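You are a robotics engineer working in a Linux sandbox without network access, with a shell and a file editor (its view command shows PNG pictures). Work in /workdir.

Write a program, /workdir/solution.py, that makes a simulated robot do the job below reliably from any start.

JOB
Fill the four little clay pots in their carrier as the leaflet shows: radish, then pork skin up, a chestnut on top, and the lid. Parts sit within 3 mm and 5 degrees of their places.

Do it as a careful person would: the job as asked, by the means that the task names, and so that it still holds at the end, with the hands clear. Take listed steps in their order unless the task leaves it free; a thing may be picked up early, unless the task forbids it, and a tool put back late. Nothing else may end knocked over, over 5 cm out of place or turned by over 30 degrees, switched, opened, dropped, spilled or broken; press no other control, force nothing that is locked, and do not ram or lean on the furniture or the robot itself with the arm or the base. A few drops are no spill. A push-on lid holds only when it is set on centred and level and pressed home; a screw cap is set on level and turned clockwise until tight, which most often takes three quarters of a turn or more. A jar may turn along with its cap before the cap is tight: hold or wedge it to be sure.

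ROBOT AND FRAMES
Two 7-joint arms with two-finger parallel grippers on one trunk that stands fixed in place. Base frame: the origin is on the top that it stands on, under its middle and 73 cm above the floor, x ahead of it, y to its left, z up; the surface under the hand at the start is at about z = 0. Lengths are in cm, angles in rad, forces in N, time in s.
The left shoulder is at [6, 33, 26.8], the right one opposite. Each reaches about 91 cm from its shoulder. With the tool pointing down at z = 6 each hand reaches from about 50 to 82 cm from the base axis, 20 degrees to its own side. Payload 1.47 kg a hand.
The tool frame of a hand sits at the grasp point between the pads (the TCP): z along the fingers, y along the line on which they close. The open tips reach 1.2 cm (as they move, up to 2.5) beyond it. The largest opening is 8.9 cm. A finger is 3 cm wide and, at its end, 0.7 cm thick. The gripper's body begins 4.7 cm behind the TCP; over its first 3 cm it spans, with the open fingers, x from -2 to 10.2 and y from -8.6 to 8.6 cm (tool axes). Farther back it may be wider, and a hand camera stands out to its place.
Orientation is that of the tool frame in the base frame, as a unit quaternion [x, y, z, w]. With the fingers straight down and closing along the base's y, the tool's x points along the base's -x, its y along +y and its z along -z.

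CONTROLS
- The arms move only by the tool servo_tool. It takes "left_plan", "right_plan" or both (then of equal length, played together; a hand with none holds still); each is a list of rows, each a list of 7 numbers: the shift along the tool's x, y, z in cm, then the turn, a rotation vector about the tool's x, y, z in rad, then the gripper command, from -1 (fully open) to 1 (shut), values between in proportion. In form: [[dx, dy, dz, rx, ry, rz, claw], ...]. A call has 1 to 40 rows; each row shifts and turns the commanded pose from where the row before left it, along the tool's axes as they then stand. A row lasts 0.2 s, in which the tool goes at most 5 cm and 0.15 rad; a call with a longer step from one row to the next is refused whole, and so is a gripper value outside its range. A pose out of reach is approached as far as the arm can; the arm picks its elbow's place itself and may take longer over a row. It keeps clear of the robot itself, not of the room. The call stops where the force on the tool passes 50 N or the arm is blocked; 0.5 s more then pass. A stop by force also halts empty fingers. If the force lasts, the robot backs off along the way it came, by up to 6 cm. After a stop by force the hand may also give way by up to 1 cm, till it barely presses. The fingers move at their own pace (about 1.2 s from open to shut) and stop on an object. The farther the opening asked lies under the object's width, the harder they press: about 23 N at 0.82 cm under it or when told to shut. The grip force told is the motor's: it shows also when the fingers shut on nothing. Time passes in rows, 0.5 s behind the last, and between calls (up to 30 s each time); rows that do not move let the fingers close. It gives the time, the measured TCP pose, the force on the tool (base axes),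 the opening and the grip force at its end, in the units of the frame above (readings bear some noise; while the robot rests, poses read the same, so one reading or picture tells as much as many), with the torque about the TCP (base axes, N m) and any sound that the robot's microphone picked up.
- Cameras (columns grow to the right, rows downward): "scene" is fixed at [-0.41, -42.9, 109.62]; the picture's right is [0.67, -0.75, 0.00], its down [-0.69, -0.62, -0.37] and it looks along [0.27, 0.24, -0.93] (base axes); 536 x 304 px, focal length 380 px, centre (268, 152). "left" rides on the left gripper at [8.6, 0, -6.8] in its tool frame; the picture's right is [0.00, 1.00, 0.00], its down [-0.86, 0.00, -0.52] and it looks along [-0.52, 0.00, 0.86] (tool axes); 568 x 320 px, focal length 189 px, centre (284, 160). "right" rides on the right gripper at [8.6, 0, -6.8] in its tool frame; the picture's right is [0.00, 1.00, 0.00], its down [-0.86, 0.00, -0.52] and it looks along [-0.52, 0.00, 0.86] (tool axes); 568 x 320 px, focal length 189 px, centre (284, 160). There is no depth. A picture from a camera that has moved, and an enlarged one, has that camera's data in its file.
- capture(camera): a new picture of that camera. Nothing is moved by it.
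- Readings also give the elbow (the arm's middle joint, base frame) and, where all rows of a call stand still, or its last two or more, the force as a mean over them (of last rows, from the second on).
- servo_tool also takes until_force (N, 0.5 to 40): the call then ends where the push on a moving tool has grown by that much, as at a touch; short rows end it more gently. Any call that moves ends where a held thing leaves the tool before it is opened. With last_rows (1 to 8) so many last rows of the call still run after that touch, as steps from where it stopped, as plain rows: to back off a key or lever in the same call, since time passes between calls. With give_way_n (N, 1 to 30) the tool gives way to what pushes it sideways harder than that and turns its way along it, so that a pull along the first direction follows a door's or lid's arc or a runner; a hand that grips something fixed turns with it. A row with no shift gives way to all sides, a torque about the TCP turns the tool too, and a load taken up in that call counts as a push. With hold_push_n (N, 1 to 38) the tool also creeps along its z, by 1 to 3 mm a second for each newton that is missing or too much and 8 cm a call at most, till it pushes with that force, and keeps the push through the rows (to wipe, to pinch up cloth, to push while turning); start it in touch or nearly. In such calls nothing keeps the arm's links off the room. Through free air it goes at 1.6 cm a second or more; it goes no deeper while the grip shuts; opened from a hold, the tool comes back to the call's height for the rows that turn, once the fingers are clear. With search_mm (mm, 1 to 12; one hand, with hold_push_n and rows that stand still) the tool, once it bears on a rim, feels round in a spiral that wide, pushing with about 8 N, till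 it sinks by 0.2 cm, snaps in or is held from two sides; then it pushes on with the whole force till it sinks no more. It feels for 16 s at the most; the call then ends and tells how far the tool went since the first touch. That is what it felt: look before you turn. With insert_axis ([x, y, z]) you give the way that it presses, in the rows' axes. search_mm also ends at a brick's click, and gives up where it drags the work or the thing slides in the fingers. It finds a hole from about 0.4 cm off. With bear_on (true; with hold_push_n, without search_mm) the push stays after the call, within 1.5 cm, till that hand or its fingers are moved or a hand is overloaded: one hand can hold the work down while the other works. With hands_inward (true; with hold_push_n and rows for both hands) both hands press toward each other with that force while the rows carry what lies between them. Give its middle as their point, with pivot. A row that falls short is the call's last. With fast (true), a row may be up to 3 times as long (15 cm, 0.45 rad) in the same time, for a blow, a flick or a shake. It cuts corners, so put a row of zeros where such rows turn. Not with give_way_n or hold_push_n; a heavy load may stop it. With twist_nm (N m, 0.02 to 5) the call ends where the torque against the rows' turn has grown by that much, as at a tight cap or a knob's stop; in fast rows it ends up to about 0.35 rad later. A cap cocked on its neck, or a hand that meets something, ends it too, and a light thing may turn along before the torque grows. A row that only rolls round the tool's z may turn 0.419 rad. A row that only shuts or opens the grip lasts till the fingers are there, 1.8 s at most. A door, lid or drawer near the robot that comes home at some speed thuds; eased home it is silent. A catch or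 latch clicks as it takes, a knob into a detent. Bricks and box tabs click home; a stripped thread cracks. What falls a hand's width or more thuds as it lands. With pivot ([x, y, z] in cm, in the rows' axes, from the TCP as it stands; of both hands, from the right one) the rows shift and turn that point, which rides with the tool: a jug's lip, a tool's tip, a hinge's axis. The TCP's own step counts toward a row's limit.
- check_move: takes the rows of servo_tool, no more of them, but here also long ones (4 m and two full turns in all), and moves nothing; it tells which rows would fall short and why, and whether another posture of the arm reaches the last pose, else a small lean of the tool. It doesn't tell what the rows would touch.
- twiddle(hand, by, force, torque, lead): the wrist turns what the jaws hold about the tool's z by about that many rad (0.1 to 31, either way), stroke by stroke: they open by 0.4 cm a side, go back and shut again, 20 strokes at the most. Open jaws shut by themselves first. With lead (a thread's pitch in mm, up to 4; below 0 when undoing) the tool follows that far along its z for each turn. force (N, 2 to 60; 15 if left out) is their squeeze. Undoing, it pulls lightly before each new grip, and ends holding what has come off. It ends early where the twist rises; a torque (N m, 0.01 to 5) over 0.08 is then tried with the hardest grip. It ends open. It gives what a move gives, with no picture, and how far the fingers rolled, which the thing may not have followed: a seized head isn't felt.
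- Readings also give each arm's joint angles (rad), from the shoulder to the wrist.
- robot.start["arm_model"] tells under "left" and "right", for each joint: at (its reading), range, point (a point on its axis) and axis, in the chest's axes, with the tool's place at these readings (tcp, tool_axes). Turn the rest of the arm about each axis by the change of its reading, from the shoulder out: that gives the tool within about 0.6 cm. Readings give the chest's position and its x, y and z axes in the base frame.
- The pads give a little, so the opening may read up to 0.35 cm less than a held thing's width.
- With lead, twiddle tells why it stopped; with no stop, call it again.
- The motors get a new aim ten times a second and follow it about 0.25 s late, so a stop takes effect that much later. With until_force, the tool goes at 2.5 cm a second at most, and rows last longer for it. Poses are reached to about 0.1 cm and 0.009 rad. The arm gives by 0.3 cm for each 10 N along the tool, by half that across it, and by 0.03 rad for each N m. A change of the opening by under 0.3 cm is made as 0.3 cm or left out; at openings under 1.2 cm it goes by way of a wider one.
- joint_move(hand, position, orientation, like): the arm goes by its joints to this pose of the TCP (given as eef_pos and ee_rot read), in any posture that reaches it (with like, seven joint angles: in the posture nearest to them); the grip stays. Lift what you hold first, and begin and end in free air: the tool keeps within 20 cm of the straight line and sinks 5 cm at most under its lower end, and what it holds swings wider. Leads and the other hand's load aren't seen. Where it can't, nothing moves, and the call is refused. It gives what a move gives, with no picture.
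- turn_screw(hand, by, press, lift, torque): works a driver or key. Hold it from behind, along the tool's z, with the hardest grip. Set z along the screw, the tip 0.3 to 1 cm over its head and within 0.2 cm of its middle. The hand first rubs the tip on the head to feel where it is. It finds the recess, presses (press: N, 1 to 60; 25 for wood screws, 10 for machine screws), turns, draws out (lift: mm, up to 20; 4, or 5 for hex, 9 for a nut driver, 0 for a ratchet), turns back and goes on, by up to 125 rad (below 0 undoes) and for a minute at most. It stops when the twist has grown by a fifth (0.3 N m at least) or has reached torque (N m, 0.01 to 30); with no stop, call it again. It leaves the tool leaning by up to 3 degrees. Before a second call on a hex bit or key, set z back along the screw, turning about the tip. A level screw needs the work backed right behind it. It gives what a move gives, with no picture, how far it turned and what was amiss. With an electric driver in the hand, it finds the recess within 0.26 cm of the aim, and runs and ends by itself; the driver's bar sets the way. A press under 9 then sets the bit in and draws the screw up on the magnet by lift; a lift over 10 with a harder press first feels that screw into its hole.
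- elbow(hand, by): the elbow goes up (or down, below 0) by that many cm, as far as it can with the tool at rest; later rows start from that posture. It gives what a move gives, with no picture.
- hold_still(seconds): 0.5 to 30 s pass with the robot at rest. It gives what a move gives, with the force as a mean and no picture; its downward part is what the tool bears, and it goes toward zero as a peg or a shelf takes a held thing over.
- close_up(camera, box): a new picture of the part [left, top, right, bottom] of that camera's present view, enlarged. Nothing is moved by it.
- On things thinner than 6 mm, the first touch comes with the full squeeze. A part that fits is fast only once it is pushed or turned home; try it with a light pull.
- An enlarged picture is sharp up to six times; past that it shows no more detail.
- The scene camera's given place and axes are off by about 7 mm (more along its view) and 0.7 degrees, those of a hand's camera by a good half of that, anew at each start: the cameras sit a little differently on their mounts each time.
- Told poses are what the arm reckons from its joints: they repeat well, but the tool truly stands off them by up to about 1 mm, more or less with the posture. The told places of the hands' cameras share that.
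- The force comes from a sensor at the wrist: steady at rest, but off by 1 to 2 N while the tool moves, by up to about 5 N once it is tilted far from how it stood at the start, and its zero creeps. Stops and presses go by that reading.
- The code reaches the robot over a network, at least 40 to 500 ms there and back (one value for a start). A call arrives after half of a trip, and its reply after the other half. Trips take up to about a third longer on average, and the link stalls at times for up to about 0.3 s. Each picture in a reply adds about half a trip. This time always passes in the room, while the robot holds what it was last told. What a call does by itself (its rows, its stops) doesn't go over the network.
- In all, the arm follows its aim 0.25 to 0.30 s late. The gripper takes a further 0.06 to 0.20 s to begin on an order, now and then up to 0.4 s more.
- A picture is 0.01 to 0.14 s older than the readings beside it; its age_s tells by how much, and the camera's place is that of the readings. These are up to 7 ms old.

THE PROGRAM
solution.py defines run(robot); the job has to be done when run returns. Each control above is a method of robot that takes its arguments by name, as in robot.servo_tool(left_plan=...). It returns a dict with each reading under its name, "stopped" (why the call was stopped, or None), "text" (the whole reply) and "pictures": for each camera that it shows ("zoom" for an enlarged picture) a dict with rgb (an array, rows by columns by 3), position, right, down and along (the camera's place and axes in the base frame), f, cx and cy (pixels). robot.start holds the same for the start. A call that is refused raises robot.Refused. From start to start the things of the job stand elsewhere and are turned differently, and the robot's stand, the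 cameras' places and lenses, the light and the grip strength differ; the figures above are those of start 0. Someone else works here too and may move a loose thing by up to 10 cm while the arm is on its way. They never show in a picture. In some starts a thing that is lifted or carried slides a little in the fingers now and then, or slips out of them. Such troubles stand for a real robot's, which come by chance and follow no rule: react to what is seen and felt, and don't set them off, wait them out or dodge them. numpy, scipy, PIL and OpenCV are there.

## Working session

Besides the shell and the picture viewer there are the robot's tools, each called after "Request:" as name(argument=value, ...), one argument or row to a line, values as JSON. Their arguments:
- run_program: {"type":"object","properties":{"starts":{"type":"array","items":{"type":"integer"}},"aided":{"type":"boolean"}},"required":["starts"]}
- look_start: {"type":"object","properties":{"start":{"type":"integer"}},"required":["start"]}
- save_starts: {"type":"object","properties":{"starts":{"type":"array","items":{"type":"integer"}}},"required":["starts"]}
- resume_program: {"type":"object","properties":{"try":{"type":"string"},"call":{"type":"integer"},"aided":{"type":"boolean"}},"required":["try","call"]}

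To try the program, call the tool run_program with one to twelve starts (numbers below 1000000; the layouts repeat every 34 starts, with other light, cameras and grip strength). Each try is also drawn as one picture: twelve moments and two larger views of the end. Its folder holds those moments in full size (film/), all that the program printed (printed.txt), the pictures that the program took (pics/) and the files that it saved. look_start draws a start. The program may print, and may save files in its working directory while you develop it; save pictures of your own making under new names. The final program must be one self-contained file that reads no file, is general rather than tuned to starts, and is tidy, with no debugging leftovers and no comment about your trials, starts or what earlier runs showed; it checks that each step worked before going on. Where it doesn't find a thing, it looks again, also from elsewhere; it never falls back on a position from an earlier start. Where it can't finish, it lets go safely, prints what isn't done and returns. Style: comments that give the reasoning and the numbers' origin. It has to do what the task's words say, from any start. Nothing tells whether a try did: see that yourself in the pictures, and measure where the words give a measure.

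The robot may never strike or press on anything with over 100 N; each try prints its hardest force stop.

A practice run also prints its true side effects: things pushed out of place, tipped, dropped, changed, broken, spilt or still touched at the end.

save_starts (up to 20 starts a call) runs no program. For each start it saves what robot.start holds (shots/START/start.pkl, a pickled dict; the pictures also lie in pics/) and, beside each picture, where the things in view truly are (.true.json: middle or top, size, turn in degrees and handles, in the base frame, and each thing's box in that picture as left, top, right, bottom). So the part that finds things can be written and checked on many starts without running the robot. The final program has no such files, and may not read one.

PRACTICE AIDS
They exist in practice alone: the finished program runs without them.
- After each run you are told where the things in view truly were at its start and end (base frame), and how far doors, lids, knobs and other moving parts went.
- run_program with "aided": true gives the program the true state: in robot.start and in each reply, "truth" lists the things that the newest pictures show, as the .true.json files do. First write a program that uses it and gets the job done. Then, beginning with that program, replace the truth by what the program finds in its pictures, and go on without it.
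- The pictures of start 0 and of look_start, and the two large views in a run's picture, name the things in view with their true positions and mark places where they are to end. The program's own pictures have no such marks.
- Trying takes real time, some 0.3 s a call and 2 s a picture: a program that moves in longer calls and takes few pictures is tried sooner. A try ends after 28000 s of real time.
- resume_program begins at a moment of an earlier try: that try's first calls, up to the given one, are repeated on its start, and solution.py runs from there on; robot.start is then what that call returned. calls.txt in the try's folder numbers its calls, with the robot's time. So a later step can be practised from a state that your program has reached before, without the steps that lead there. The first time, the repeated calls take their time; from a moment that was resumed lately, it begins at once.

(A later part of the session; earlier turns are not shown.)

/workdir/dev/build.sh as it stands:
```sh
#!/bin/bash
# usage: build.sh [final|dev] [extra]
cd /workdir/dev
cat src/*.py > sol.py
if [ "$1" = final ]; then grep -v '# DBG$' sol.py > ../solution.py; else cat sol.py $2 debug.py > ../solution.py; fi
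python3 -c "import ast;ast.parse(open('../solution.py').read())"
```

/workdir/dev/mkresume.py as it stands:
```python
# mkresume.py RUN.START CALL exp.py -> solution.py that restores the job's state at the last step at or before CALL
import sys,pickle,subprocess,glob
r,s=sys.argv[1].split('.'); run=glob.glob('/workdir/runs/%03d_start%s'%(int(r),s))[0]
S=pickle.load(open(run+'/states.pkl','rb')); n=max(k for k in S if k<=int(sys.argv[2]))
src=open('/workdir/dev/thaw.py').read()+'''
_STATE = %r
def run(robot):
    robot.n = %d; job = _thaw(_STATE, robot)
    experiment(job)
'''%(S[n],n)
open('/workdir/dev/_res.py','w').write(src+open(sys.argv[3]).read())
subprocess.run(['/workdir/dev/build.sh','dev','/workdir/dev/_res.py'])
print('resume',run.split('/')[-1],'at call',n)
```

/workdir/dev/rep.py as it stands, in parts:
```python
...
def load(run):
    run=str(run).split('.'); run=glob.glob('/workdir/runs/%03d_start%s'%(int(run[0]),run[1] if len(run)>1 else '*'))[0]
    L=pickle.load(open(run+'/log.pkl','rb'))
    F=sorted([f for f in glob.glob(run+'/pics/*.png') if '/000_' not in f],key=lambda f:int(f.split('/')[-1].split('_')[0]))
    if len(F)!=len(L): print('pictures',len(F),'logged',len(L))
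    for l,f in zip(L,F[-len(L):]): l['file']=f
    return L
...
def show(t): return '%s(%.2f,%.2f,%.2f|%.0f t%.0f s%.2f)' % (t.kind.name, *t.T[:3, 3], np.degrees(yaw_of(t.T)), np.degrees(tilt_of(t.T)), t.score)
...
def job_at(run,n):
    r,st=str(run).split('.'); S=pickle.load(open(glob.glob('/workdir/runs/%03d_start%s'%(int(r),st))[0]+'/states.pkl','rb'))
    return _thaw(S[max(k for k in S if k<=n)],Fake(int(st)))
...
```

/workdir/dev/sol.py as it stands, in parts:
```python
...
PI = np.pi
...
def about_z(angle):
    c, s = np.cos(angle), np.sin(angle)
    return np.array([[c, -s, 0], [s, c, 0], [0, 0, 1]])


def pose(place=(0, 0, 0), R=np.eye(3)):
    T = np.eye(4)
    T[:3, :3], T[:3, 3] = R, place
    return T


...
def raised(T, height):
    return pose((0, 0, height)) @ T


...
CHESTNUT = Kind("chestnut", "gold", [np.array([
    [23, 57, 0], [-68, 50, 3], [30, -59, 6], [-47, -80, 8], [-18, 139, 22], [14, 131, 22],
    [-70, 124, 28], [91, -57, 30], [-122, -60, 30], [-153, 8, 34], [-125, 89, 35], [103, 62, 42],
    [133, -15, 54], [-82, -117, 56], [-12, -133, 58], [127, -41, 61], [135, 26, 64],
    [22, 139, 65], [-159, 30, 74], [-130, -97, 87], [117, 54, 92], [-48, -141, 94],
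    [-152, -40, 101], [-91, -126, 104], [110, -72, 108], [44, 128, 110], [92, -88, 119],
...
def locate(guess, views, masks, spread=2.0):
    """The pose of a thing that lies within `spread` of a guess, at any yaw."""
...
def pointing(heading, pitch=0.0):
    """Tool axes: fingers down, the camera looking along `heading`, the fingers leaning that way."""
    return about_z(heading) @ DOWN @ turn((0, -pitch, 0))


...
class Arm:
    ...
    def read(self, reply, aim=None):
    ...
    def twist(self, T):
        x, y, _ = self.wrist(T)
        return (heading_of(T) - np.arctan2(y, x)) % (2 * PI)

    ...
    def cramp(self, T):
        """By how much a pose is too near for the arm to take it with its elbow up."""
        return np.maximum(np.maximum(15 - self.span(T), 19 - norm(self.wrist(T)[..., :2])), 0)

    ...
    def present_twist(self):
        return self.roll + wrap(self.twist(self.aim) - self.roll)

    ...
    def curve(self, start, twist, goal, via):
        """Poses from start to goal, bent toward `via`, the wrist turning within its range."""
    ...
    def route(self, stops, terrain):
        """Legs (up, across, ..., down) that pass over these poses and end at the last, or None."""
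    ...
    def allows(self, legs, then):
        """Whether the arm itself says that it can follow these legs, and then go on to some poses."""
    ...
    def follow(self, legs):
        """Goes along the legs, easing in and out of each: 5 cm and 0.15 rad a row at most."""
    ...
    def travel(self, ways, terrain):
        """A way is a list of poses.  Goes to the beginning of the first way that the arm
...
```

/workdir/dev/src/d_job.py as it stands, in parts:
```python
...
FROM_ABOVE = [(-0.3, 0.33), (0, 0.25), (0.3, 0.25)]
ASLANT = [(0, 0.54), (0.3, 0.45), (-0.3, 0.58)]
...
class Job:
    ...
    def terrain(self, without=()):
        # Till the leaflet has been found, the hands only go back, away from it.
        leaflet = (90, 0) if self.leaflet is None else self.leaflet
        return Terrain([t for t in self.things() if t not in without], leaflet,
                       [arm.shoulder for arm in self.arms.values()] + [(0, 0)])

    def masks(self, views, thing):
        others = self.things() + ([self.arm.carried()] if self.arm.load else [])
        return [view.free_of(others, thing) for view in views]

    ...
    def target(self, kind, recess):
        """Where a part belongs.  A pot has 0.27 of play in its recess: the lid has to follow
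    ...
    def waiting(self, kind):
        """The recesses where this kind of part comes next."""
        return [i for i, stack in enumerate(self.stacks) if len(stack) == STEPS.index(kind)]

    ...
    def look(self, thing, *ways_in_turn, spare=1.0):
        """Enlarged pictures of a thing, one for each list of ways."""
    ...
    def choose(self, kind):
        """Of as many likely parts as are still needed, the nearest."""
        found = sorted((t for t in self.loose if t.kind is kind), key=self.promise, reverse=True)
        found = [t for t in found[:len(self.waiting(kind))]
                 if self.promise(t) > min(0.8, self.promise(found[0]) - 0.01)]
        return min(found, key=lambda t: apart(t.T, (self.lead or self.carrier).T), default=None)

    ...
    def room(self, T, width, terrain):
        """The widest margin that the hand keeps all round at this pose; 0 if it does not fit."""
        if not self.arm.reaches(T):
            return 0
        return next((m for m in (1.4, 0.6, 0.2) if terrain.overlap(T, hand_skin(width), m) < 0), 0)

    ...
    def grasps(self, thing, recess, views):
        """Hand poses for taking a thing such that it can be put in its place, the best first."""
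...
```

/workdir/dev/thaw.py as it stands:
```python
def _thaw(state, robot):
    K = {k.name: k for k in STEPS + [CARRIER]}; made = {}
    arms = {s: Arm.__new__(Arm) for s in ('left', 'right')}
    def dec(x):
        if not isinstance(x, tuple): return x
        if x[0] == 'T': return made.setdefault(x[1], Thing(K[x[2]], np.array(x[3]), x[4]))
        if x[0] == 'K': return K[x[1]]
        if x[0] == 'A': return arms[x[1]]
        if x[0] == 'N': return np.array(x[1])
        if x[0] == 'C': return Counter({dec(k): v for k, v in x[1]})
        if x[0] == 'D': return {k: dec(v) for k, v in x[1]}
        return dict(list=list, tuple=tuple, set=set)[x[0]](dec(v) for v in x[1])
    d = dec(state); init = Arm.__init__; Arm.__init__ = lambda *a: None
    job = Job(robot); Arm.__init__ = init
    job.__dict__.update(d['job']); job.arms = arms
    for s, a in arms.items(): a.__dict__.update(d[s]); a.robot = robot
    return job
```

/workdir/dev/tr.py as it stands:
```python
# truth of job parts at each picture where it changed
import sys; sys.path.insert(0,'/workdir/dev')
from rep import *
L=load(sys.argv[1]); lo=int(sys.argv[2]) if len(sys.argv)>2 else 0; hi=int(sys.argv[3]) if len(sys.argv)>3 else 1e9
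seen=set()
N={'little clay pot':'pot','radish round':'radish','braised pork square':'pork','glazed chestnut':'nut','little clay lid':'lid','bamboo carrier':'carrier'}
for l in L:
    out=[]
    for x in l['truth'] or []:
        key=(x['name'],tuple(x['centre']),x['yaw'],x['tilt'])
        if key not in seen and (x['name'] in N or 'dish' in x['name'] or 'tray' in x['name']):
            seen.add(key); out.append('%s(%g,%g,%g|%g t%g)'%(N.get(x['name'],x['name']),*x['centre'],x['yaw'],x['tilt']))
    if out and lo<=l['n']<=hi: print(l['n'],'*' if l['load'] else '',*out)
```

View /workdir/dev/img/t.png

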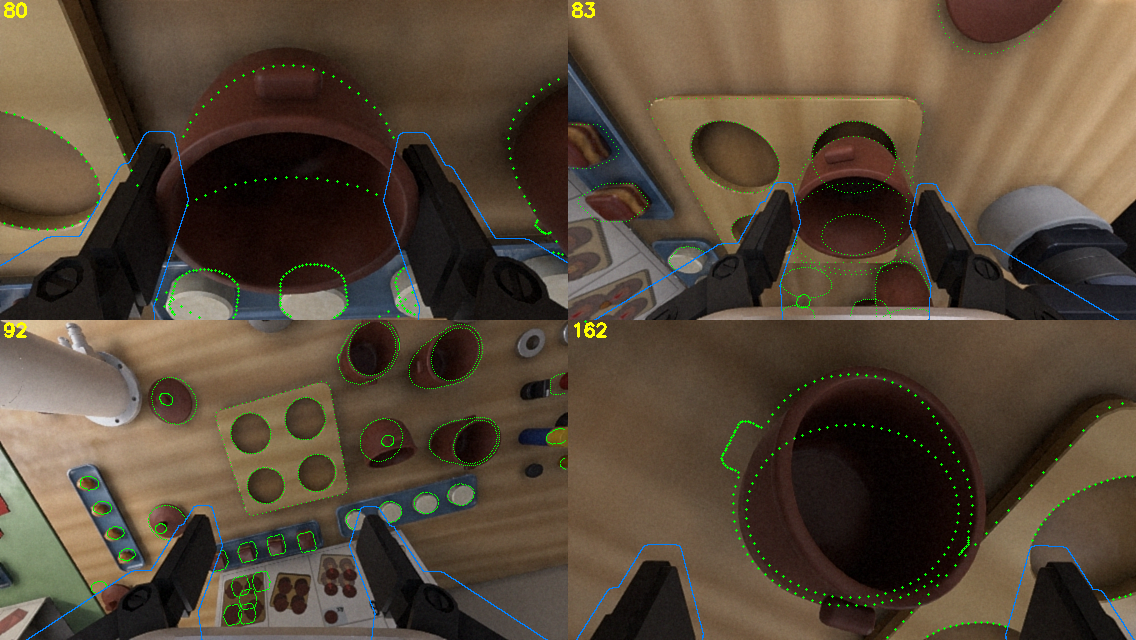

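```bash
cd /workdir; grep -v "^   pic\|^stays" runs/031_start33/log.txt | sed -n 29,95p | cut -c1-130; python3 dev/tr.py 31.33 170 780 | cut -c1-200
```

```text
placed pot(24.79,-4.90,1.12|-84 t0 s0.88) shift 0.08 yaw 0.6 
== radish 173 255.0
examine radish(48.00,1.66,0.48|-85 t0 s0.91) radish(48.05,1.63,0.60|-83 t0 s0.95)
gripped radish 4.15 3.4 at [48.03  1.61  3.64]
held radish [ 0.02 -0.   -0.14] score 0.99
slip at [ 40.2 -20.8   8.8] 4.0 0.1 stopped in row 18 (left hand): the held thing left the tool; the commanded pose is now the mea
SETBACK 189 Trying again: the radish slipped out of the fingers
placed pot(36.16,-14.32,1.14|-85 t0 s0.80) shift 0.11 yaw 0.1 
== radish 198 286.6
examine radish(48.00,8.66,0.48|-85 t0 s0.87) radish(48.06,8.85,0.60|-74 t0 s0.93)
gripped radish 4.15 3.8 at [48.1   8.88  3.59]
held radish [-0.01  0.01 -0.12] score 0.97
slip at [41.7  8.4  3.3] 4.0 0.0 stopped in row 11 (left hand): the held thing left the tool; the commanded pose is now the measur
SETBACK 217 Trying again: the radish slipped out of the fingers
== radish 219 311.4
examine radish(46.00,8.66,0.48|-85 t0 s0.84) radish(46.04,8.59,0.92|-69 t0 s0.79)
gripped radish 4.24 5.2 at [46.05  8.66  4.06]
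held radish [ 0.02  0.   -0.08] score 0.69
slip at [18.5 -8.   9.7] 4.0 0.0 stopped in row 24 (left hand): the held thing left the tool; the commanded pose is now the measur
SETBACK 240 Trying again: the radish slipped out of the fingers
placed pot(24.83,-4.85,1.09|-84 t0 s0.85) shift 0.05 yaw 0.6 
== radish 249 346.7
examine radish(14.00,-6.84,0.00|-85 t0 s0.68) radish(14.25,-6.92,0.06|-80 t0 s0.94)
gripped radish 4.2 4.5 at [14.26 -6.85  3.11]
held radish [-0.1  -0.02 -0.03] score 0.79
touch False [-0.01 -0.02  0.17]
pot pot(36.16,-14.32,1.14|-85 t0 s0.80) pot(36.21,-14.30,1.15|-85 t0 s0.91)
raw radish(36.19,-14.28,0.05|-83 t0 s1.00)
placed radish(36.16,-14.32,1.60|-83 t0 s1.00) shift 0.11 yaw 0.0 
== radish 276 381.8
examine radish(48.00,16.16,0.48|-85 t0 s0.94) radish(48.07,16.07,0.51|-78 t0 s0.90)
gripped radish 4.2 4.0 at [48.06 16.08  3.68]
held radish [-0.01  0.   -0.08] score 0.97
touch False [0.04 0.02 0.15]
pot pot(25.82,-15.19,1.08|-85 t0 s0.84) pot(25.86,-15.18,1.12|-85 t0 s0.88)
raw radish(25.94,-15.11,0.05|-84 t0 s1.00)
placed radish(25.91,-15.15,1.60|-84 t0 s1.00) shift 0.19 yaw 0.0 
== radish 301 417.6
examine radish(48.00,23.16,0.48|-85 t0 s0.85) radish(48.08,23.26,0.60|-82 t0 s0.99)
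gripped radish 4.15 3.8 at [48.06 23.26  3.59]
held radish [-0.02 -0.01 -0.13] score 0.95
touch False [0.01 0.03 0.12]
pot pot(24.83,-4.85,1.09|-84 t0 s0.85) pot(24.83,-4.80,1.09|-84 t0 s0.90)
raw radish(24.91,-4.67,0.00|-85 t0 s1.00)
placed radish(24.88,-4.71,1.60|-85 t0 s1.00) shift 0.14 yaw 0.0 
== radish 325 451.4
examine radish(23.00,37.16,0.00|-85 t0 s0.42) radish(23.34,37.00,-0.35|-87 t0 s0.69)
gripped radish 3.44 0.5 at [23.44 36.93  3.25]
SETBACK 364 Trying again: the fingers did not get hold of the radish
== radish 364 506.4
examine radish(45.00,-16.84,0.00|-85 t0 s0.69) radish(43.96,-16.09,-0.02|-84 t0 s0.47)
SETBACK 394 Trying again: the radish is not where it seemed to be
== radish 394 543.1
SETBACK 421 Trying again: no radish is in sight
== radish 421 575.5
SETBACK 453 Trying again: no radish is in sight
== radish 453 623.8
SETBACK 486 Trying again: no radish is in sight
== radish 486 675.7
pot pot(35.10,-3.84,1.12|-85 t0 s0.86) pot(35.07,-3.89,1.09|-85 t0 s0.92)
examine radish(43.50,-17.34,0.00|-85 t0 s0.48) radish(42.66,-16.59,-0.07|-93 t0 s0.49)
SETBACK 505 Trying again: the radish is not where it seemed to be
== radish 505 711.4
SETBACK 534 Trying again: no radish is in sight
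== radish 534 747.7
SETBACK 565 Trying again: no radish is in sight
== radish 565 795.9
223  radish(45.9,8.6,1.6|-95 t11)
238  radish(46,8.6,1.6|-95 t11)
246  radish(14.2,-6.8,0.8|114 t0)
269 * radish(36.1,-14.2,9.7|135 t0)
276  radish(36,-14.3,2.4|135 t0)
293 * radish(25.8,-15,9.6|-136 t0)
301  radish(25.8,-15.1,2.4|-135 t0)
318 * radish(24.8,-4.7,9.7|-140 t0)
325  radish(24.8,-4.7,2.4|-142 t0)
737 * pork(24.8,-4.7,10.2|-86 t0)
744  pork(24.7,-4.7,4.4|-85 t0)
779  pork(47.7,-16.5,1.8|-97 t0)
```

```bash
cd /workdir; grep -v "^   pic\|^stays" runs/031_start30/log.txt | awk '/== chestnut 48/,/SETBACK 564/' | cut -c1-200 | uniq -f4 | head -30; grep -v "^   pic\|^stays" runs/031_start32/log.txt | grep -B6 -A6 "SETBACK 500" | cut -c1-160
```

```text
raw chestnut(24.32,-5.73,6.04|-88 t0 s0.93)
placed chestnut(24.32,-5.75,5.70|-88 t0 s0.93) shift 0.15 yaw 0.9 
== chestnut 484 835.0
examine chestnut(40.50,-53.41,0.48|-89 t0 s0.85) chestnut(40.92,-53.48,0.50|1 t0 s0.87)
gripped chestnut 2.83 10.3 at [ 40.87 -53.55   3.21]
held chestnut [-0.05 -0.01  0.  ] score 0.74
SETBACK 500 Trying again: the right arm did not get there (stopped in row 1 (right hand): the held thing left the tool; the commanded pose is now the measured o
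== chestnut 504 866.5
examine chestnut(40.99,-53.50,0.54|1 t0 s0.84) chestnut(40.93,-53.54,0.45|-0 t0 s0.81)
gripped chestnut 2.83 3.5 at [ 40.89 -53.55   3.28]
held chestnut [-0.04 -0.01  0.01] score 0.80
touch False [-0.04 -0.01  0.07]
pot pot(24.60,-16.27,1.07|-89 t0 s0.87) pot(24.54,-16.26,1.07|-89 t0 s0.93)
```

```bash
cd /workdir; python3 - <<'E'
import sys; sys.path.insert(0,'/workdir/dev')
from rep import *
print([(l['n'],'z' if l['point'] is not None else 'w') for l in load('31.33') if 185<l['n']<400])
E
python3 dev/rep.py 31.33 2 1 194 201 391 394 359 362
```

```text
[(187, 'z'), (195, 'z'), (198, 'z'), (201, 'w'), (204, 'w'), (207, 'z'), (210, 'z'), (215, 'z'), (223, 'w'), (227, 'w'), (230, 'z'), (233, 'z'), (238, 'z'), (246, 'z'), (249, 'z'), (252, 'w'), (255, 'w'), (258, 'z'), (261, 'z'), (266, 'z'), (269, 'w'), (276, 'z'), (279, 'w'), (282, 'z'), (285, 'z'), (290, 'z'), (293, 'w'), (301, 'z'), (304, 'w'), (307, 'z'), (310, 'z'), (315, 'z'), (318, 'w'), (325, 'z'), (328, 'w'), (332, 'w'), (335, 'w'), (338, 'w'), (341, 'w'), (344, 'w'), (347, 'w'), (350, 'w'), (353, 'z'), (356, 'z'), (368, 'w'), (372, 'w'), (375, 'w'), (379, 'w'), (382, 'w'), (385, 'w'), (388, 'w'), (391, 'z'), (394, 'z'), (397, 'w')]
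```

View /workdir/dev/img/t.png

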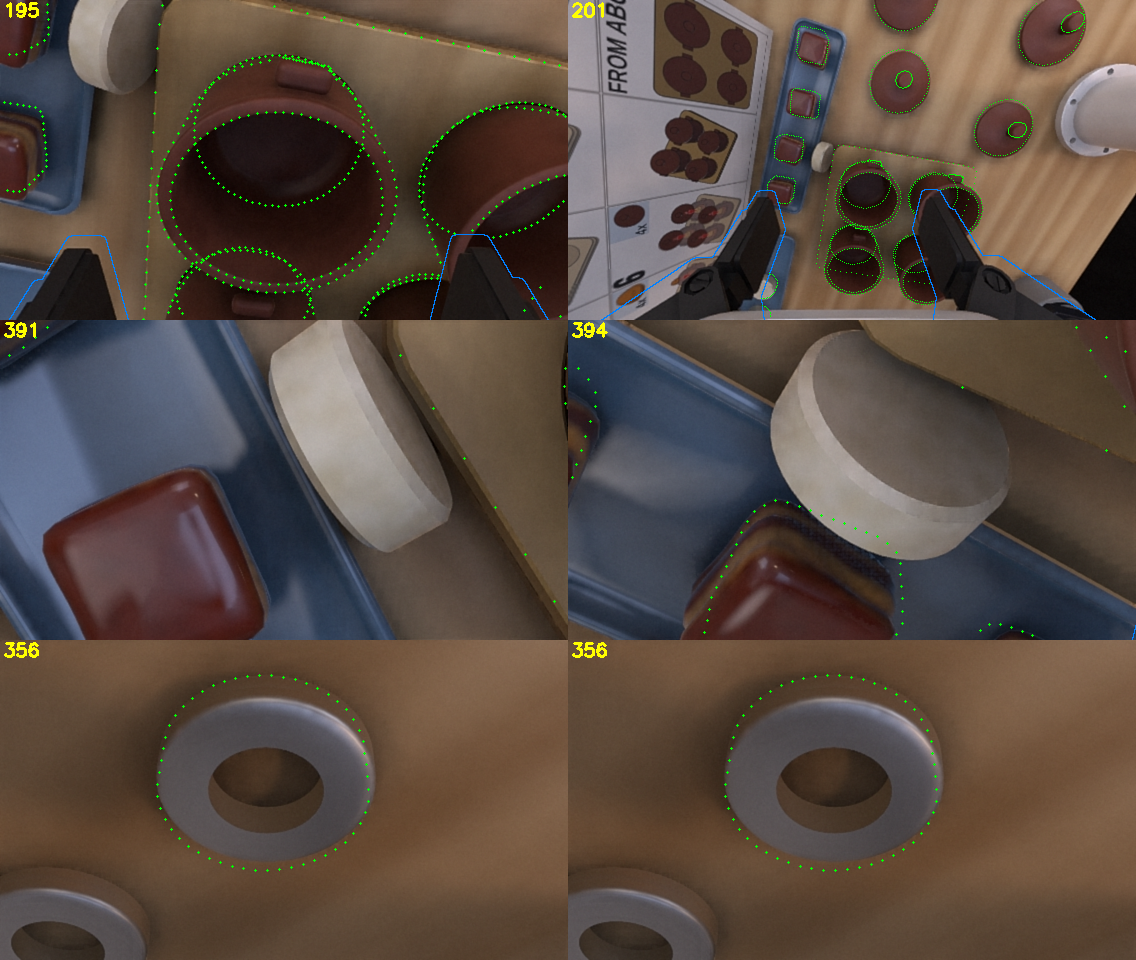

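```bash
cd /workdir; grep -v "^   pic\|^stays" runs/031_start30/log.txt | grep -B14 -A3 "SETBACK 494" | cut -c1-200 | uniq -f4 | head -20; grep CHECK runs/031_start{29,30,27,31,33}/log.txt | sed -e 's/.*start\(..\).*CHECK [0-9]* \([a-z]*\).*(row [0-9]*: \([^;]*\);.*/\1 \2 \3/' | sort | uniq -c; cd dev; cat > t1.py <<'E'
from rep import *
job=job_at('31.30',494); arm=job.arm; thing=job.duds[-1]; kind=thing.kind; print(show(thing),job.waiting(kind),arm.shoulder)
recess=job.waiting(kind)[0]; print(job.target(kind,recess)[:3,3])
ter=job.terrain([thing]); at=job.terrain([thing]+job.stacks[recess])
for h in kind.grips:
    R=pointing(h); hold=pose((0,0,kind.touch)-kind.depth*R[:,2],R); T=thing.T@hold; S=job.target(kind,recess)@hold
    print('%.0f'%np.degrees(h),'twist %.2f cramp %.1f room %s'%(arm.twist(T),arm.cramp(T),job.room(T,kind.opening,ter)),'| down twist %.2f cramp %.1f room %s'%(arm.twist(S),arm.cramp(S),job.room(S,kind.release,at)))
E
python3 t1.py; python3 - <<'E'
import pickle,numpy as np
s=pickle.load(open('/workdir/shots/0/start.pkl','rb'))
m=s['arm_model']['right']
for k in m: print(k,np.round(np.array(m[k],float),2).tolist())
E
```

```text
   CHECK 474 right hand would fall short: row 9 (row 9: the arm would meet the robot's body; short by 0.9 cm and 0.035 rad; another posture of the arm reaches the last pose)
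examine chestnut(20.50,-51.09,0.48|-93 t0 s0.90) chestnut(20.36,-51.09,0.46|-77 t0 s0.90)
   CHECK 483 right hand would fall short: row 11 (row 11: the arm would meet the robot's body; short by 4.2 cm and 0.0 rad; another posture of the arm reaches the last pose)
   CHECK 484 right hand would fall short: row 11 (row 11: the arm would meet the robot's body; short by 3.4 cm and 0.0 rad; another posture of the arm reaches the last pose)
   CHECK 485 right hand would fall short: row 9 (row 9: the arm would meet the robot's body; short by 3.2 cm and 0.0 rad; another posture of the arm reaches the last pose)
   CHECK 486 right hand would fall short: row 11 (row 11: the arm would meet the robot's body; short by 3.3 cm and 0.0 rad; another posture of the arm reaches the last pose)
   CHECK 487 right hand would fall short: row 29 (row 29: the arm would meet the robot's body; short by 4.1 cm and 0.0 rad; another posture of the arm reaches the last pose)
   CHECK 488 right hand would fall short: row 29 (row 29: the arm would meet the robot's body; short by 3.6 cm and 0.0 rad; another posture of the arm reaches the last pose)
   CHECK 489 right hand would fall short: row 27 (row 27: the arm would meet the robot's body; short by 5.3 cm and 0.0 rad; another posture of the arm reaches the last pose)
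   CHECK 490 right hand would fall short: row 29 (row 29: the arm would meet the robot's body; short by 3.4 cm and 0.0 rad; another posture of the arm reaches the last pose)
   CHECK 491 right hand would fall short: row 38 (row 38: the arm would meet the robot's body; short by 4.1 cm and 0.0 rad; another posture of the arm reaches the last pose)
   CHECK 492 right hand would fall short: row 38 (row 38: the arm would meet the robot's body; short by 3.4 cm and 0.0 rad; another posture of the arm reaches the last pose)
   CHECK 493 right hand would fall short: row 38 (row 38: the arm would meet the robot's body; short by 5.0 cm and 0.0 rad; another posture of the arm reaches the last pose)
   CHECK 494 right hand would fall short: row 38 (row 38: the arm would meet the robot's body; short by 3.3 cm and 0.0 rad; another posture of the arm reaches the last pose)
SETBACK 494 Trying again: found no way to take the chestnut
== chestnut 494 701.2
SETBACK 501 Trying again: found no way to look at the chestnut
== chestnut 501 717.0
      4 27 left the arm would meet the other arm
     10 29 left the arm would meet the other arm
      1 29 left the arm would meet the robot's body
      2 29 right the arm would meet the robot's body
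      2 30 left the arm would meet the robot's body
     25 30 right the arm would meet the robot's body
      1 31 left the arm would meet the other arm
      1 33 left the arm would meet the robot's body
chestnut(20.36,-51.09,0.48|-77 t0 s0.90) [0] [  5.99 -33.01  26.81]
[33.32155428 -9.92215602  5.7       ]
-43 twist 5.09 cramp 0.0 room 1.4 | down twist 3.20 cramp 0.0 room 1.4
137 twist 1.95 cramp 0.0 room 1.4 | down twist 0.06 cramp 0.0 room 0
20 twist 6.19 cramp 0.0 room 0 | down twist 4.30 cramp 0.0 room 1.4
200 twist 3.05 cramp 0.0 room 1.4 | down twist 1.16 cramp 0.0 room 1.4
-82 twist 4.41 cramp 0.0 room 1.4 | down twist 2.52 cramp 0.0 room 1.4
98 twist 1.27 cramp 0.0 room 1.4 | down twist 5.66 cramp 0.0 room 1.4
at [-1.48, -0.26, -0.06, 2.18, -0.02, 1.21, 1.61]
range [[-3.05, 3.05], [-2.02, 2.06], [-3.05, 3.05], [-0.05, 3.16], [-3.05, 3.05], [-1.66, 3.11], [-3.05, 3.05]]
point [[6.0, -33.0, 0.0], [6.0, -33.0, 0.0], [5.35, -25.59, 28.34], [5.48, -30.67, 29.67], [6.58, -65.45, 24.95], [6.58, -65.45, 24.95], [6.85, -73.05, 15.25]]
axis [[0.0, 0.0, 1.0], [1.0, 0.09, 0.0], [-0.02, 0.25, 0.97], [1.0, 0.03, 0.02], [0.03, -0.94, -0.35], [1.0, 0.04, -0.0], [-0.0, -0.0, -1.0]]
slides [0.0, 0.0, 0.0, 0.0, 0.0, 0.0, 0.0]
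tcp [6.84, -73.05, 0.27]
tool_axes [[-1.0, -0.0, 0.0], [-0.0, 1.0, -0.0], [-0.0, -0.0, -1.0]]
```

```bash
cd /workdir; sed -n 470,484p runs/031_start30/calls.txt | tr '\n' ';'; cat > dev/exp1.py <<'E'
def experiment(job):
    arm=job.arm; r=job.robot
    def st(tag):
        rep=r.hold_still(seconds=0.5); print(tag,np.round(arm.T[:3,3],1),'elbow',rep['right_elbow'],'joints',rep['right_joint angles'],'twist %.2f'%arm.present_twist())
    st('start')
    guess=job.choose(CHESTNUT); views=[]
    for ways in (FROM_ABOVE,ASLANT):
        views+=job.look(guess,ways,spare=2.2); st('look')
    thing=locate(guess,views,job.masks(views,guess)); job.loose.remove(guess); job.loose.append(thing)
    G=job.grasps(thing,0,views); arm.opening=3.6
    def tryall():
        for T in G:
            legs=arm.route([raised(T,6.3)],job.terrain()); print('twist %.2f'%arm.twist(T),arm.allows(legs,[T]))
    tryall()
    rep=r.elbow(hand='right',by=40); arm.read(rep,arm.aim); print(rep['text'][:300]); st('elbow up'); tryall()
    arm.follow(arm.route([raised(G[0],6.3)],job.terrain())); st('hover')
    print(arm.allows([],[G[0]]))
    rep=r.elbow(hand='right',by=40); arm.read(rep,arm.aim); print(rep['text'][:300]); st('elbow up')
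    print(arm.allows([],[G[0]]))
E
python3 dev/mkresume.py 31.30 480 dev/exp1.py
```

```text
470 685.0 s check_move;471 689.1 s servo_tool;472 689.2 s capture;473 690.6 s elbow;474 690.8 s check_move;475 690.9 s check_move;476 694.9 s servo_tool;477 695.0 s close_up;478 696.5 s elbow;479 696.6 s check_move;480 699.8 s servo_tool;481 699.9 s close_up;482 701.2 s elbow;483 701.3 s check_move;484 701.4 s check_move;resume 031_start30 at call 469
```

Request:
resume_program(
  try="031_start30",
  call=469,
)

```text
start 30: the program ran to its end; ended at 713 s after 26 calls; force stops 0; side effects: none; picture: runs/032_start30/film.png
truly, at the start (base frame, cm): bamboo carrier middle [28.5, -4.4, 1.0], turned -94.0 degrees; little clay pot middle [23.8, 14.1, 3.1], turned -20.0 degrees; radish round middle [48.0, 28.3, 1.3], turned -90.0 degrees; braised pork square middle [48.4, -5.7, 1.8], turned -89.0 degrees; glazed chestnut middle [20.3, -51.0, 1.4], turned -76.0 degrees; little clay lid middle [23.2, -30.6, 1.9], turned -59.0 degrees; radish round middle [48.0, 21.1, 1.3], turned -90.0 degrees; braised pork square middle [48.1, -12.3, 1.8], turned -99.0 degrees; glazed chestnut middle [26.1, -49.6, 1.4], turned -26.0 degrees; little clay lid middle [57.7, -40.2, 1.9], turned -83.0 degrees; little clay pot middle [36.9, 13.3, 3.1], turned 0.0 degrees; radish round middle [48.0, 13.9, 1.3], turned -90.0 degrees; braised pork square middle [47.8, -18.9, 1.8], turned -91.0 degrees; glazed chestnut middle [31.9, -48.1, 1.4], turned 24.0 degrees; little clay lid middle [35.7, -22.2, 1.9], turned -86.0 degrees; little clay pot middle [36.8, 27.1, 3.1], turned 106.0 degrees
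truly, at the end (base frame, cm): bamboo carrier middle [28.5, -4.4, 1.0], turned -94.0 degrees; little clay pot middle [33.4, -10.0, 4.1], turned 86.0 degrees; radish round middle [33.9, 0.5, 2.4], turned -135.0 degrees; braised pork square middle [33.4, -9.9, 4.4], turned -93.0 degrees; glazed chestnut middle [20.3, -51.0, 1.4], turned -76.0 degrees; little clay lid middle [23.2, -30.6, 1.9], turned -59.0 degrees; radish round middle [23.6, 1.1, 2.4], turned -136.0 degrees; braised pork square middle [23.5, 1.1, 4.4], turned -4.0 degrees; little clay lid middle [57.7, -40.2, 1.9], turned -83.0 degrees; little clay pot middle [23.0, -9.3, 4.1], turned -94.0 degrees; radish round middle [33.5, -9.9, 2.4], turned -123.0 degrees; braised pork square middle [23.0, -9.2, 4.4], turned -4.0 degrees; little clay lid middle [35.7, -22.2, 1.9], turned -86.0 degrees; little clay pot middle [23.6, 1.1, 4.1], turned 87.0 degrees; radish round middle [23.0, -9.2, 2.4], turned -123.0 degrees; braised pork square middle [34.0, 0.6, 4.4], turned -93.0 degrees
False | real 36 s
```

```bash
cd /workdir; cut -c1-220 runs/032_start30/log.txt
```

```text
start [ 17.3 -10.8  13.9] elbow [7.3, -53.1, 48.7] joints [-1.588, 0.911, 2.833, 3.025, -0.634, 0.956, 1.445] twist 2.04
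look [ 24.2 -47.    6.9] elbow [-8.1, -44.81, 50.21] joints [-2.686, 0.749, 2.149, 2.923, -1.007, 1.143, 2.67] twist 1.15
   pic 478 elbow [-21. -45.  31.]
look [ 21.2 -50.8   7.2] elbow [-21.01, -44.7, 31.0] joints [-2.906, 1.473, 1.84, 2.93, -1.288, 1.529, 2.908] twist 1.13
   CHECK 480 right hand would fall short: row 11 (row 11: the arm would meet the robot's body; short by 3.5 cm and 0.0 rad; another posture of the arm reaches the last pose)
twist 3.06 False
   CHECK 481 right hand would fall short: row 11 (row 11: the arm would meet the robot's body; short by 3.4 cm and 0.0 rad; another posture of the arm reaches the last pose)
twist 4.42 False
   CHECK 482 right hand would fall short: row 9 (row 9: the arm would meet the robot's body; short by 4.5 cm and 0.0 rad; another posture of the arm reaches the last pose)
twist 1.28 False
   CHECK 483 right hand would fall short: row 11 (row 11: the arm would meet the robot's body; short by 3.4 cm and 0.0 rad; another posture of the arm reaches the last pose)
twist 5.10 False
time_s: 702.1
left_eef_pos: [13.9, 68.05, 32.1]
left_ee_rot: [0.672, 0.741, 0.003, 0.0]
left_force: [0.1, 0.0, 0.2]
left_moment: [0.0, 0.01, 0.0]
left_width: 8.88
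left_finger_force: 0.2
left_joint angles: [-2.8, 1.216, 2.258, 2.079, -0.887, 1.927, 1.204]
left_elbow: [-17.39, 45.68, 40.1]
right_eef_p
elbow up [ 21.2 -50.8   7.2] elbow [-21.01, -44.7, 31.0] joints [-2.906, 1.473, 1.84, 2.93, -1.288, 1.529, 2.908] twist 1.13
   CHECK 486 right hand would fall short: row 11 (row 11: the arm would meet the robot's body; short by 3.5 cm and 0.0 rad; another posture of the arm reaches the last pose)
twist 3.06 False
   CHECK 487 right hand would fall short: row 11 (row 11: the arm would meet the robot's body; short by 3.4 cm and 0.0 rad; another posture of the arm reaches the last pose)
twist 4.42 False
   CHECK 488 right hand would fall short: row 9 (row 9: the arm would meet the robot's body; short by 4.5 cm and 0.0 rad; another posture of the arm reaches the last pose)
twist 1.28 False
   CHECK 489 right hand would fall short: row 11 (row 11: the arm would meet the robot's body; short by 3.4 cm and 0.0 rad; another posture of the arm reaches the last pose)
twist 5.10 False
hover [ 20.4 -51.1   9.6] elbow [-20.61, -46.1, 24.6] joints [-2.85, 1.707, 1.922, 2.897, -1.258, 1.782, 1.044] twist 3.06
   CHECK 492 right hand would fall short: row 1 (row 1: the arm would meet the robot's body; short by 3.4 cm and 0.0 rad; another posture of the arm reaches the last pose)
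False
time_s: 711.6
left_eef_pos: [13.9, 68.05, 32.1]
left_ee_rot: [0.672, 0.741, 0.003, 0.0]
left_force: [-0.1, 0.2, 0.2]
left_moment: [-0.02, -0.01, 0.0]
left_width: 8.88
left_finger_force: 0.1
left_joint angles: [-2.8, 1.216, 2.258, 2.079, -0.887, 1.925, 1.204]
left_elbow: [-17.39, 45.68, 40.1]
right_e
elbow up [ 20.4 -51.1   9.6] elbow [-20.59, -40.31, 38.01] joints [-3.046, 1.258, 2.021, 2.932, -1.066, 1.356, 0.887] twist 3.06
   CHECK 495 right hand would fall short: row 1 (row 1: the arm would meet the robot's body; short by 3.2 cm and 0.0 rad; another posture of the arm reaches the last pose)
False
real {'hold_still': 8, 'check_move': 6, 'servo_tool': 16, 'close_up': 2, 'elbow': 4} cpu 2
```

```bash
cd /workdir; python3 - <<'E'
import cv2,numpy as np,glob
ims=[cv2.imread(glob.glob('/workdir/shots/%d/pics/*scene.png'%s)[0]) for s in (26,27,30,33)]
cv2.imwrite('dev/img/t.png',np.vstack([np.hstack(ims[:2]),np.hstack(ims[2:])]))
E
ls runs/031_start26/film
```

```text
00_0s.png
01_55s.png
02_110s.png
03_209s.png
04_331s.png
05_511s.png
06_747s.png
07_919s.png
08_1137s.png
09_1479s.png
10_1825s.png
11_2177s.png
```

View /workdir/dev/img/t.png

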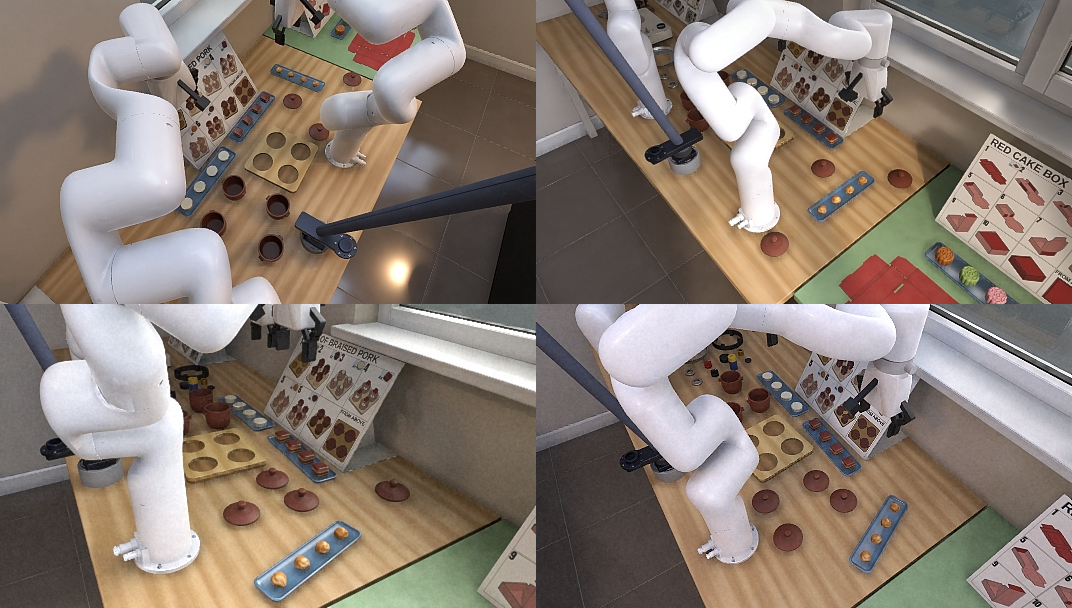

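View /workdir/runs/031_start26/film.png

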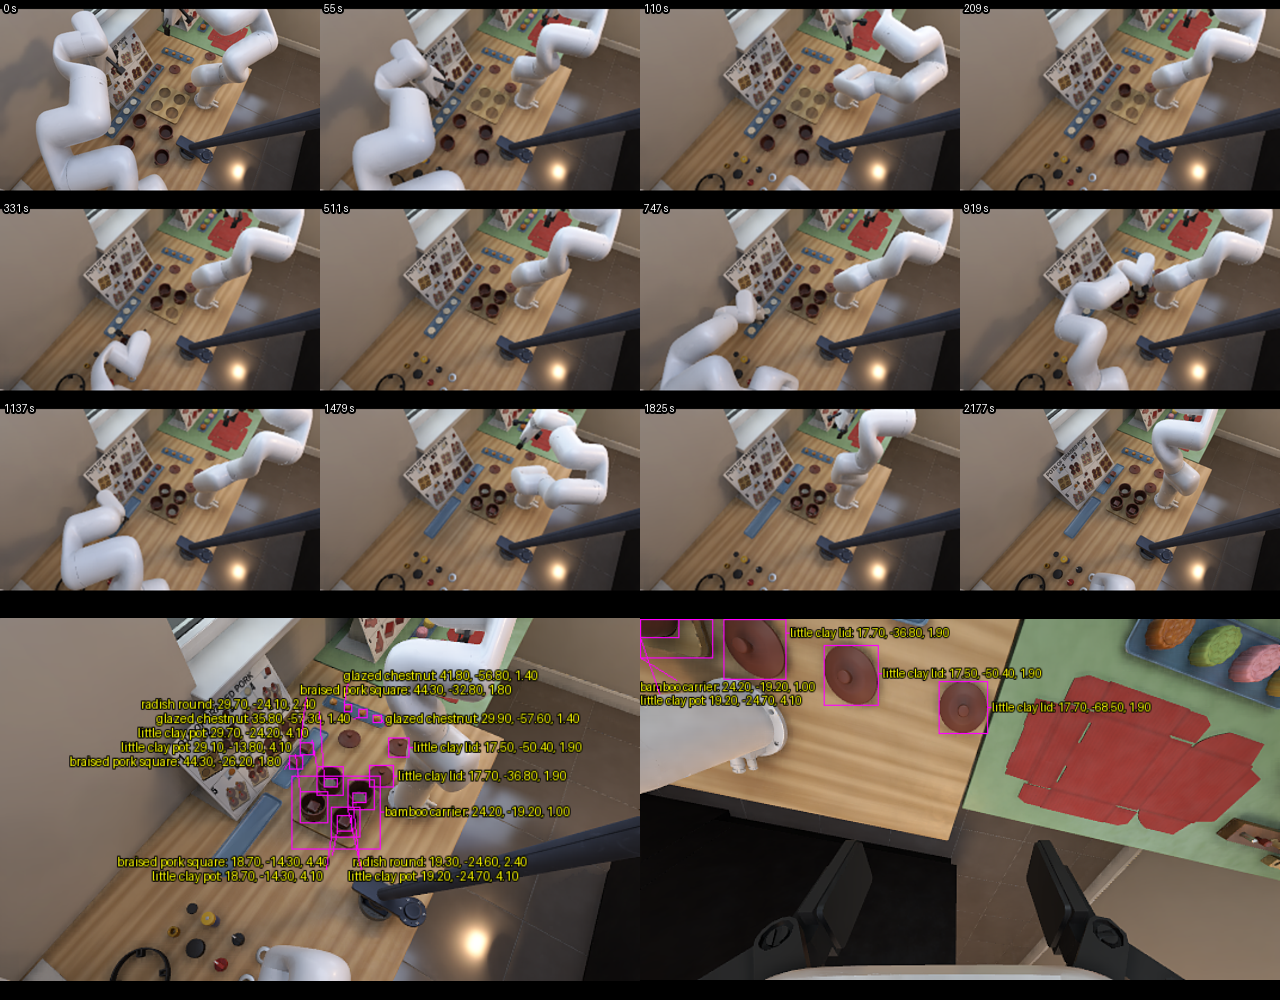

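```bash
cd /workdir; cat > dev/exp1.py <<'E'
def experiment(job):
    r=job.robot; L,R=job.arms['left'],job.arms['right']
    import builtins; global print
    def st(tag,a):
        rep=r.hold_still(seconds=0.5); builtins.print(tag,np.round(a.T[:3,3],1),'elbow',rep[a.side+'_elbow'],'joints',rep[a.side+'_joint angles'],'twist %.2f'%a.present_twist())
    L.travel([[pose((32,-5,16),pointing(2.0))]],job.terrain()); st('left',L)
    def test(who,pt):
        global print
        print=lambda *a,**k:None; out=''
        for tw in np.arange(0.45,6,0.45):
            T=pose(pt,pointing(who.bearing(np.array(pt))+tw))
            mid=who.curve(who.aim,who.present_twist(),pose(who.aim[:3,3],pointing(who.bearing(who.aim[:3,3])+tw)),who.aim[:2,3])
            out+='o' if who.allows([mid],[raised(T,4),T]) else 'x'
        print=builtins.print; return out
    st('right as parked',R); builtins.print('   ',test(L,(19.2,-24.7,7)))
    for bearing,out,flip in ((-1.35,46,0),(-1.35,46,1),(-1.8,46,0),(-1.8,46,1),(-0.9,46,0),(-1.35,36,0)):
        place=R.shoulder*(1,1,0)+about_z(bearing)@(out,0,36); T=pose(place,pointing(bearing+PI))
        if not R.travel([[T]],job.terrain()): builtins.print('no way',bearing); continue
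        like=[-R.sense*bearing,0,0,2.0,0,1.3,0] if not flip else [-R.sense*bearing+PI,0,PI-0.1,2,0,1.3,0]
        t0=r.time
        try: rep=r.joint_move(hand='right',position=list(map(float,T[:3,3])),orientation=list(map(float,Rotation.from_matrix(T[:3,:3]).as_quat())),like=list(map(float,like))); R.read(rep)
        except r.Refused as e: builtins.print('refused',e)
        st('park %s %s %s (%.1f s)'%(bearing,out,flip,r.time-t0),R); builtins.print('   ',test(L,(19.2,-24.7,7)),test(L,(17,-26,7)))
E
python3 dev/mkresume.py 31.26 219 dev/exp1.py
```

```text
resume 031_start26 at call 219
```

Request:
resume_program(
  try="031_start26",
  call=219,
)

```text
start 26: the program ran to its end; ended at 452 s after 197 calls; force stops 0; side effects: none; picture: runs/033_start26/film.png
truly, at the start (base frame, cm): bamboo carrier middle [24.2, -19.2, 1.0], turned -87.0 degrees; little clay pot middle [15.3, -1.5, 3.1], turned -10.0 degrees; radish round middle [43.0, 13.3, 1.3], turned -90.0 degrees; braised pork square middle [44.3, -19.6, 1.8], turned -86.0 degrees; glazed chestnut middle [29.9, -57.6, 1.4], turned -86.0 degrees; little clay lid middle [17.7, -36.8, 1.9], turned -103.0 degrees; little clay pot middle [10.3, 10.9, 3.1], turned 77.0 degrees; radish round middle [43.0, 6.1, 1.3], turned -90.0 degrees; braised pork square middle [44.3, -26.2, 1.8], turned -96.0 degrees; glazed chestnut middle [35.8, -57.3, 1.4], turned -36.0 degrees; little clay pot middle [31.5, 0.7, 3.1], turned 0.0 degrees; radish round middle [43.0, -1.1, 1.3], turned -90.0 degrees; braised pork square middle [44.3, -32.8, 1.8], turned -88.0 degrees; glazed chestnut middle [41.8, -56.8, 1.4], turned 14.0 degrees; little clay lid middle [17.7, -68.5, 1.9], turned 147.0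 degrees; little clay pot middle [29.8, 14.5, 3.1], turned -48.0 degrees
truly, at the end (base frame, cm): bamboo carrier middle [24.2, -19.2, 1.0], turned -87.0 degrees; little clay pot middle [29.7, -24.2, 4.1], turned -87.0 degrees; radish round middle [43.0, 13.3, 1.3], turned -90.0 degrees; braised pork square middle [44.3, -19.6, 1.8], turned -86.0 degrees; glazed chestnut middle [29.9, -57.6, 1.4], turned -86.0 degrees; little clay lid middle [17.7, -36.8, 1.9], turned -103.0 degrees; little clay pot middle [29.2, -13.8, 4.1], turned 93.0 degrees; radish round middle [43.0, 6.1, 1.3], turned -90.0 degrees; braised pork square middle [44.3, -26.2, 1.8], turned -96.0 degrees; glazed chestnut middle [35.8, -57.3, 1.4], turned -36.0 degrees; little clay lid middle [17.5, -50.4, 1.9], turned -20.0 degrees; little clay pot middle [19.2, -24.8, 4.1], turned 93.0 degrees; radish round middle [43.0, -1.1, 1.3], turned -90.0 degrees; braised pork square middle [44.3, -32.8, 1.8], turned -88.0 degrees; glazed chestnut middle [41.8, -56.8, 1.4], turned 14.0 degrees; little clay lid middle [17.7, -68.5, 1.9], turned 147.0 degrees
    xxxxxxxxxxxxx xxxxxxxxxxxxx | real 104 s
```

```bash
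cd /workdir; cut -c1-220 runs/033_start26/log.txt
```

```text
left [32. -5. 16.] elbow [8.5, 26.6, 55.82] joints [-1.328, -0.073, 2.288, 2.192, 0.068, 0.899, -0.225] twist 2.97
right as parked [ 13.9 -68.1  32. ] elbow [-2.39, -28.77, 55.01] joints [-0.733, -0.468, -0.489, 2.164, -0.218, 1.405, -1.929] twist 5.28
    xxxxxxxxxxxxx
park -1.35 46 0 (1.4 s) [ 16.  -77.9  36. ] elbow [6.6, -36.41, 56.41] joints [-1.274, -0.059, -0.073, 1.73, -0.003, 1.47, 0.003] twist 3.14
    xxxxxxxxxxxxx xxxxxxxxxxxxx
refused it found no way there; nothing moved
park -1.35 46 1 (0.0 s) [ 16.2 -77.9  35.9] elbow [6.7, -36.51, 56.41] joints [-1.274, -0.059, -0.073, 1.731, -0.003, 1.466, 0.005] twist 3.14
    xxxxxxxxxxxxx xxxxxxxxxxxxx
park -1.8 46 0 (1.3 s) [ -4.5 -77.8  36. ] elbow [5.1, -36.41, 56.4] joints [-1.724, -0.058, -0.073, 1.728, -0.005, 1.47, 0.002] twist 3.14
    oooxxoooooooo xxxxxxxxxxxxx
refused it found no way there; nothing moved
park -1.8 46 1 (0.0 s) [ -4.4 -77.7  36. ] elbow [5.1, -36.3, 56.39] joints [-1.723, -0.063, -0.073, 1.733, -0.005, 1.47, 0.003] twist 3.14
    oooxxoooooooo xxxxxxxxxxxxx
park -0.9 46 0 (1.5 s) [ 34.6 -69.   36. ] elbow [8.19, -35.71, 56.4] joints [-0.962, -0.059, 0.058, 1.73, 0.007, 1.468, -0.003] twist 3.14
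    xxxxxxxxxxxxx xxxxxxxxxxxxx
park -1.35 36 0 (1.4 s) [ 14.  -68.1  36. ] elbow [4.19, -26.9, 55.91] joints [-1.309, -0.393, -0.03, 2.049, -0.014, 1.485, 0.01] twist 3.14
    xxxxxxxxxxxxx xxxxxxxxxxxxx
real {'check_move': 83, 'servo_tool': 10, 'hold_still': 6, 'joint_move': 3} cpu 1
```

```bash
cd /workdir; cat > dev/exp1.py <<'E'
def experiment(job):
    r=job.robot; L,R=job.arms['left'],job.arms['right']
    import builtins; global print
    def st(tag,a):
        rep=r.hold_still(seconds=0.5); builtins.print(tag,np.round(a.T[:3,3],1),'elbow',rep[a.side+'_elbow'],'joints',rep[a.side+'_joint angles'],'twist %.2f'%a.present_twist()); return np.array(rep[a.side+'_joint angles'])
    def jm(a,T,like):
        t0=r.time
        try: rep=r.joint_move(hand=a.side,position=list(map(float,T[:3,3])),orientation=list(map(float,Rotation.from_matrix(T[:3,:3]).as_quat())),like=list(map(float,like))); a.read(rep); builtins.print('took',r.time-t0); return True
        except r.Refused as e: builtins.print('refused',e); return False
    def test(who,other,d,b):
        global print
        pt=other.shoulder*(1,1,0)+about_z(b*-np.sign(other.shoulder[1]))@(d,0,7)
        print=lambda *a,**k:None; out=''
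        for tw in np.arange(0.45,6,0.9):
            T=pose(pt,pointing(who.bearing(np.array(pt))+tw))
            mid=who.curve(who.aim,who.present_twist(),pose(who.aim[:3,3],pointing(who.bearing(who.aim[:3,3])+tw)),who.aim[:2,3])
            out+='o' if who.allows([mid],[raised(T,4),T]) else 'x'
        print=builtins.print; return out
    for a in (L,R):
        side=np.sign(a.shoulder[1]); q=st(a.side,a); bearing=1.0*side
        T=pose(a.shoulder*(1,1,0)+about_z(bearing)@(47,0,34),pointing(bearing+PI))
        builtins.print(a.travel([[T]],job.terrain()) is not None); q=st('hub',a)
        like=np.array([-a.sense*bearing,0,0,1.8,0,1.5,0])
        if not jm(a,T,like):
            for s in (0.33,0.66,1): jm(a,T,q+(like-q)*s); st('step',a)
        st('after',a)
    for who,other in ((L,R),(R,L)):
        side=np.sign(other.shoulder[1])
        who.travel([[pose((34,-5*side,16),pointing(who.bearing(np.array([34,0]))+PI))]],job.terrain())
        for bearing in (1.8,2.2):
            b=bearing*side; T=pose(other.shoulder*(1,1,0)+about_z(b)@(44,0,34),pointing(b+PI))
            other.travel([[T]],job.terrain()); jm(other,T,[-other.sense*b,0,0,1.8,0,1.5,0]); st('parked',other)
            builtins.print('   ',[(d,bb,test(who,other,d,bb)) for d,bb in ((15.5,0.55),(13.5,0.55),(17,0.0))])
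        b=who.bearing(who.shoulder+(0,-side,0))*1.2; who.travel([[pose(who.shoulder*(1,1,0)+about_z(b)@(44,0,34),pointing(b+PI))]],job.terrain())
E
python3 dev/mkresume.py 31.30 469 dev/exp1.py
```

```text
resume 031_start30 at call 469
```

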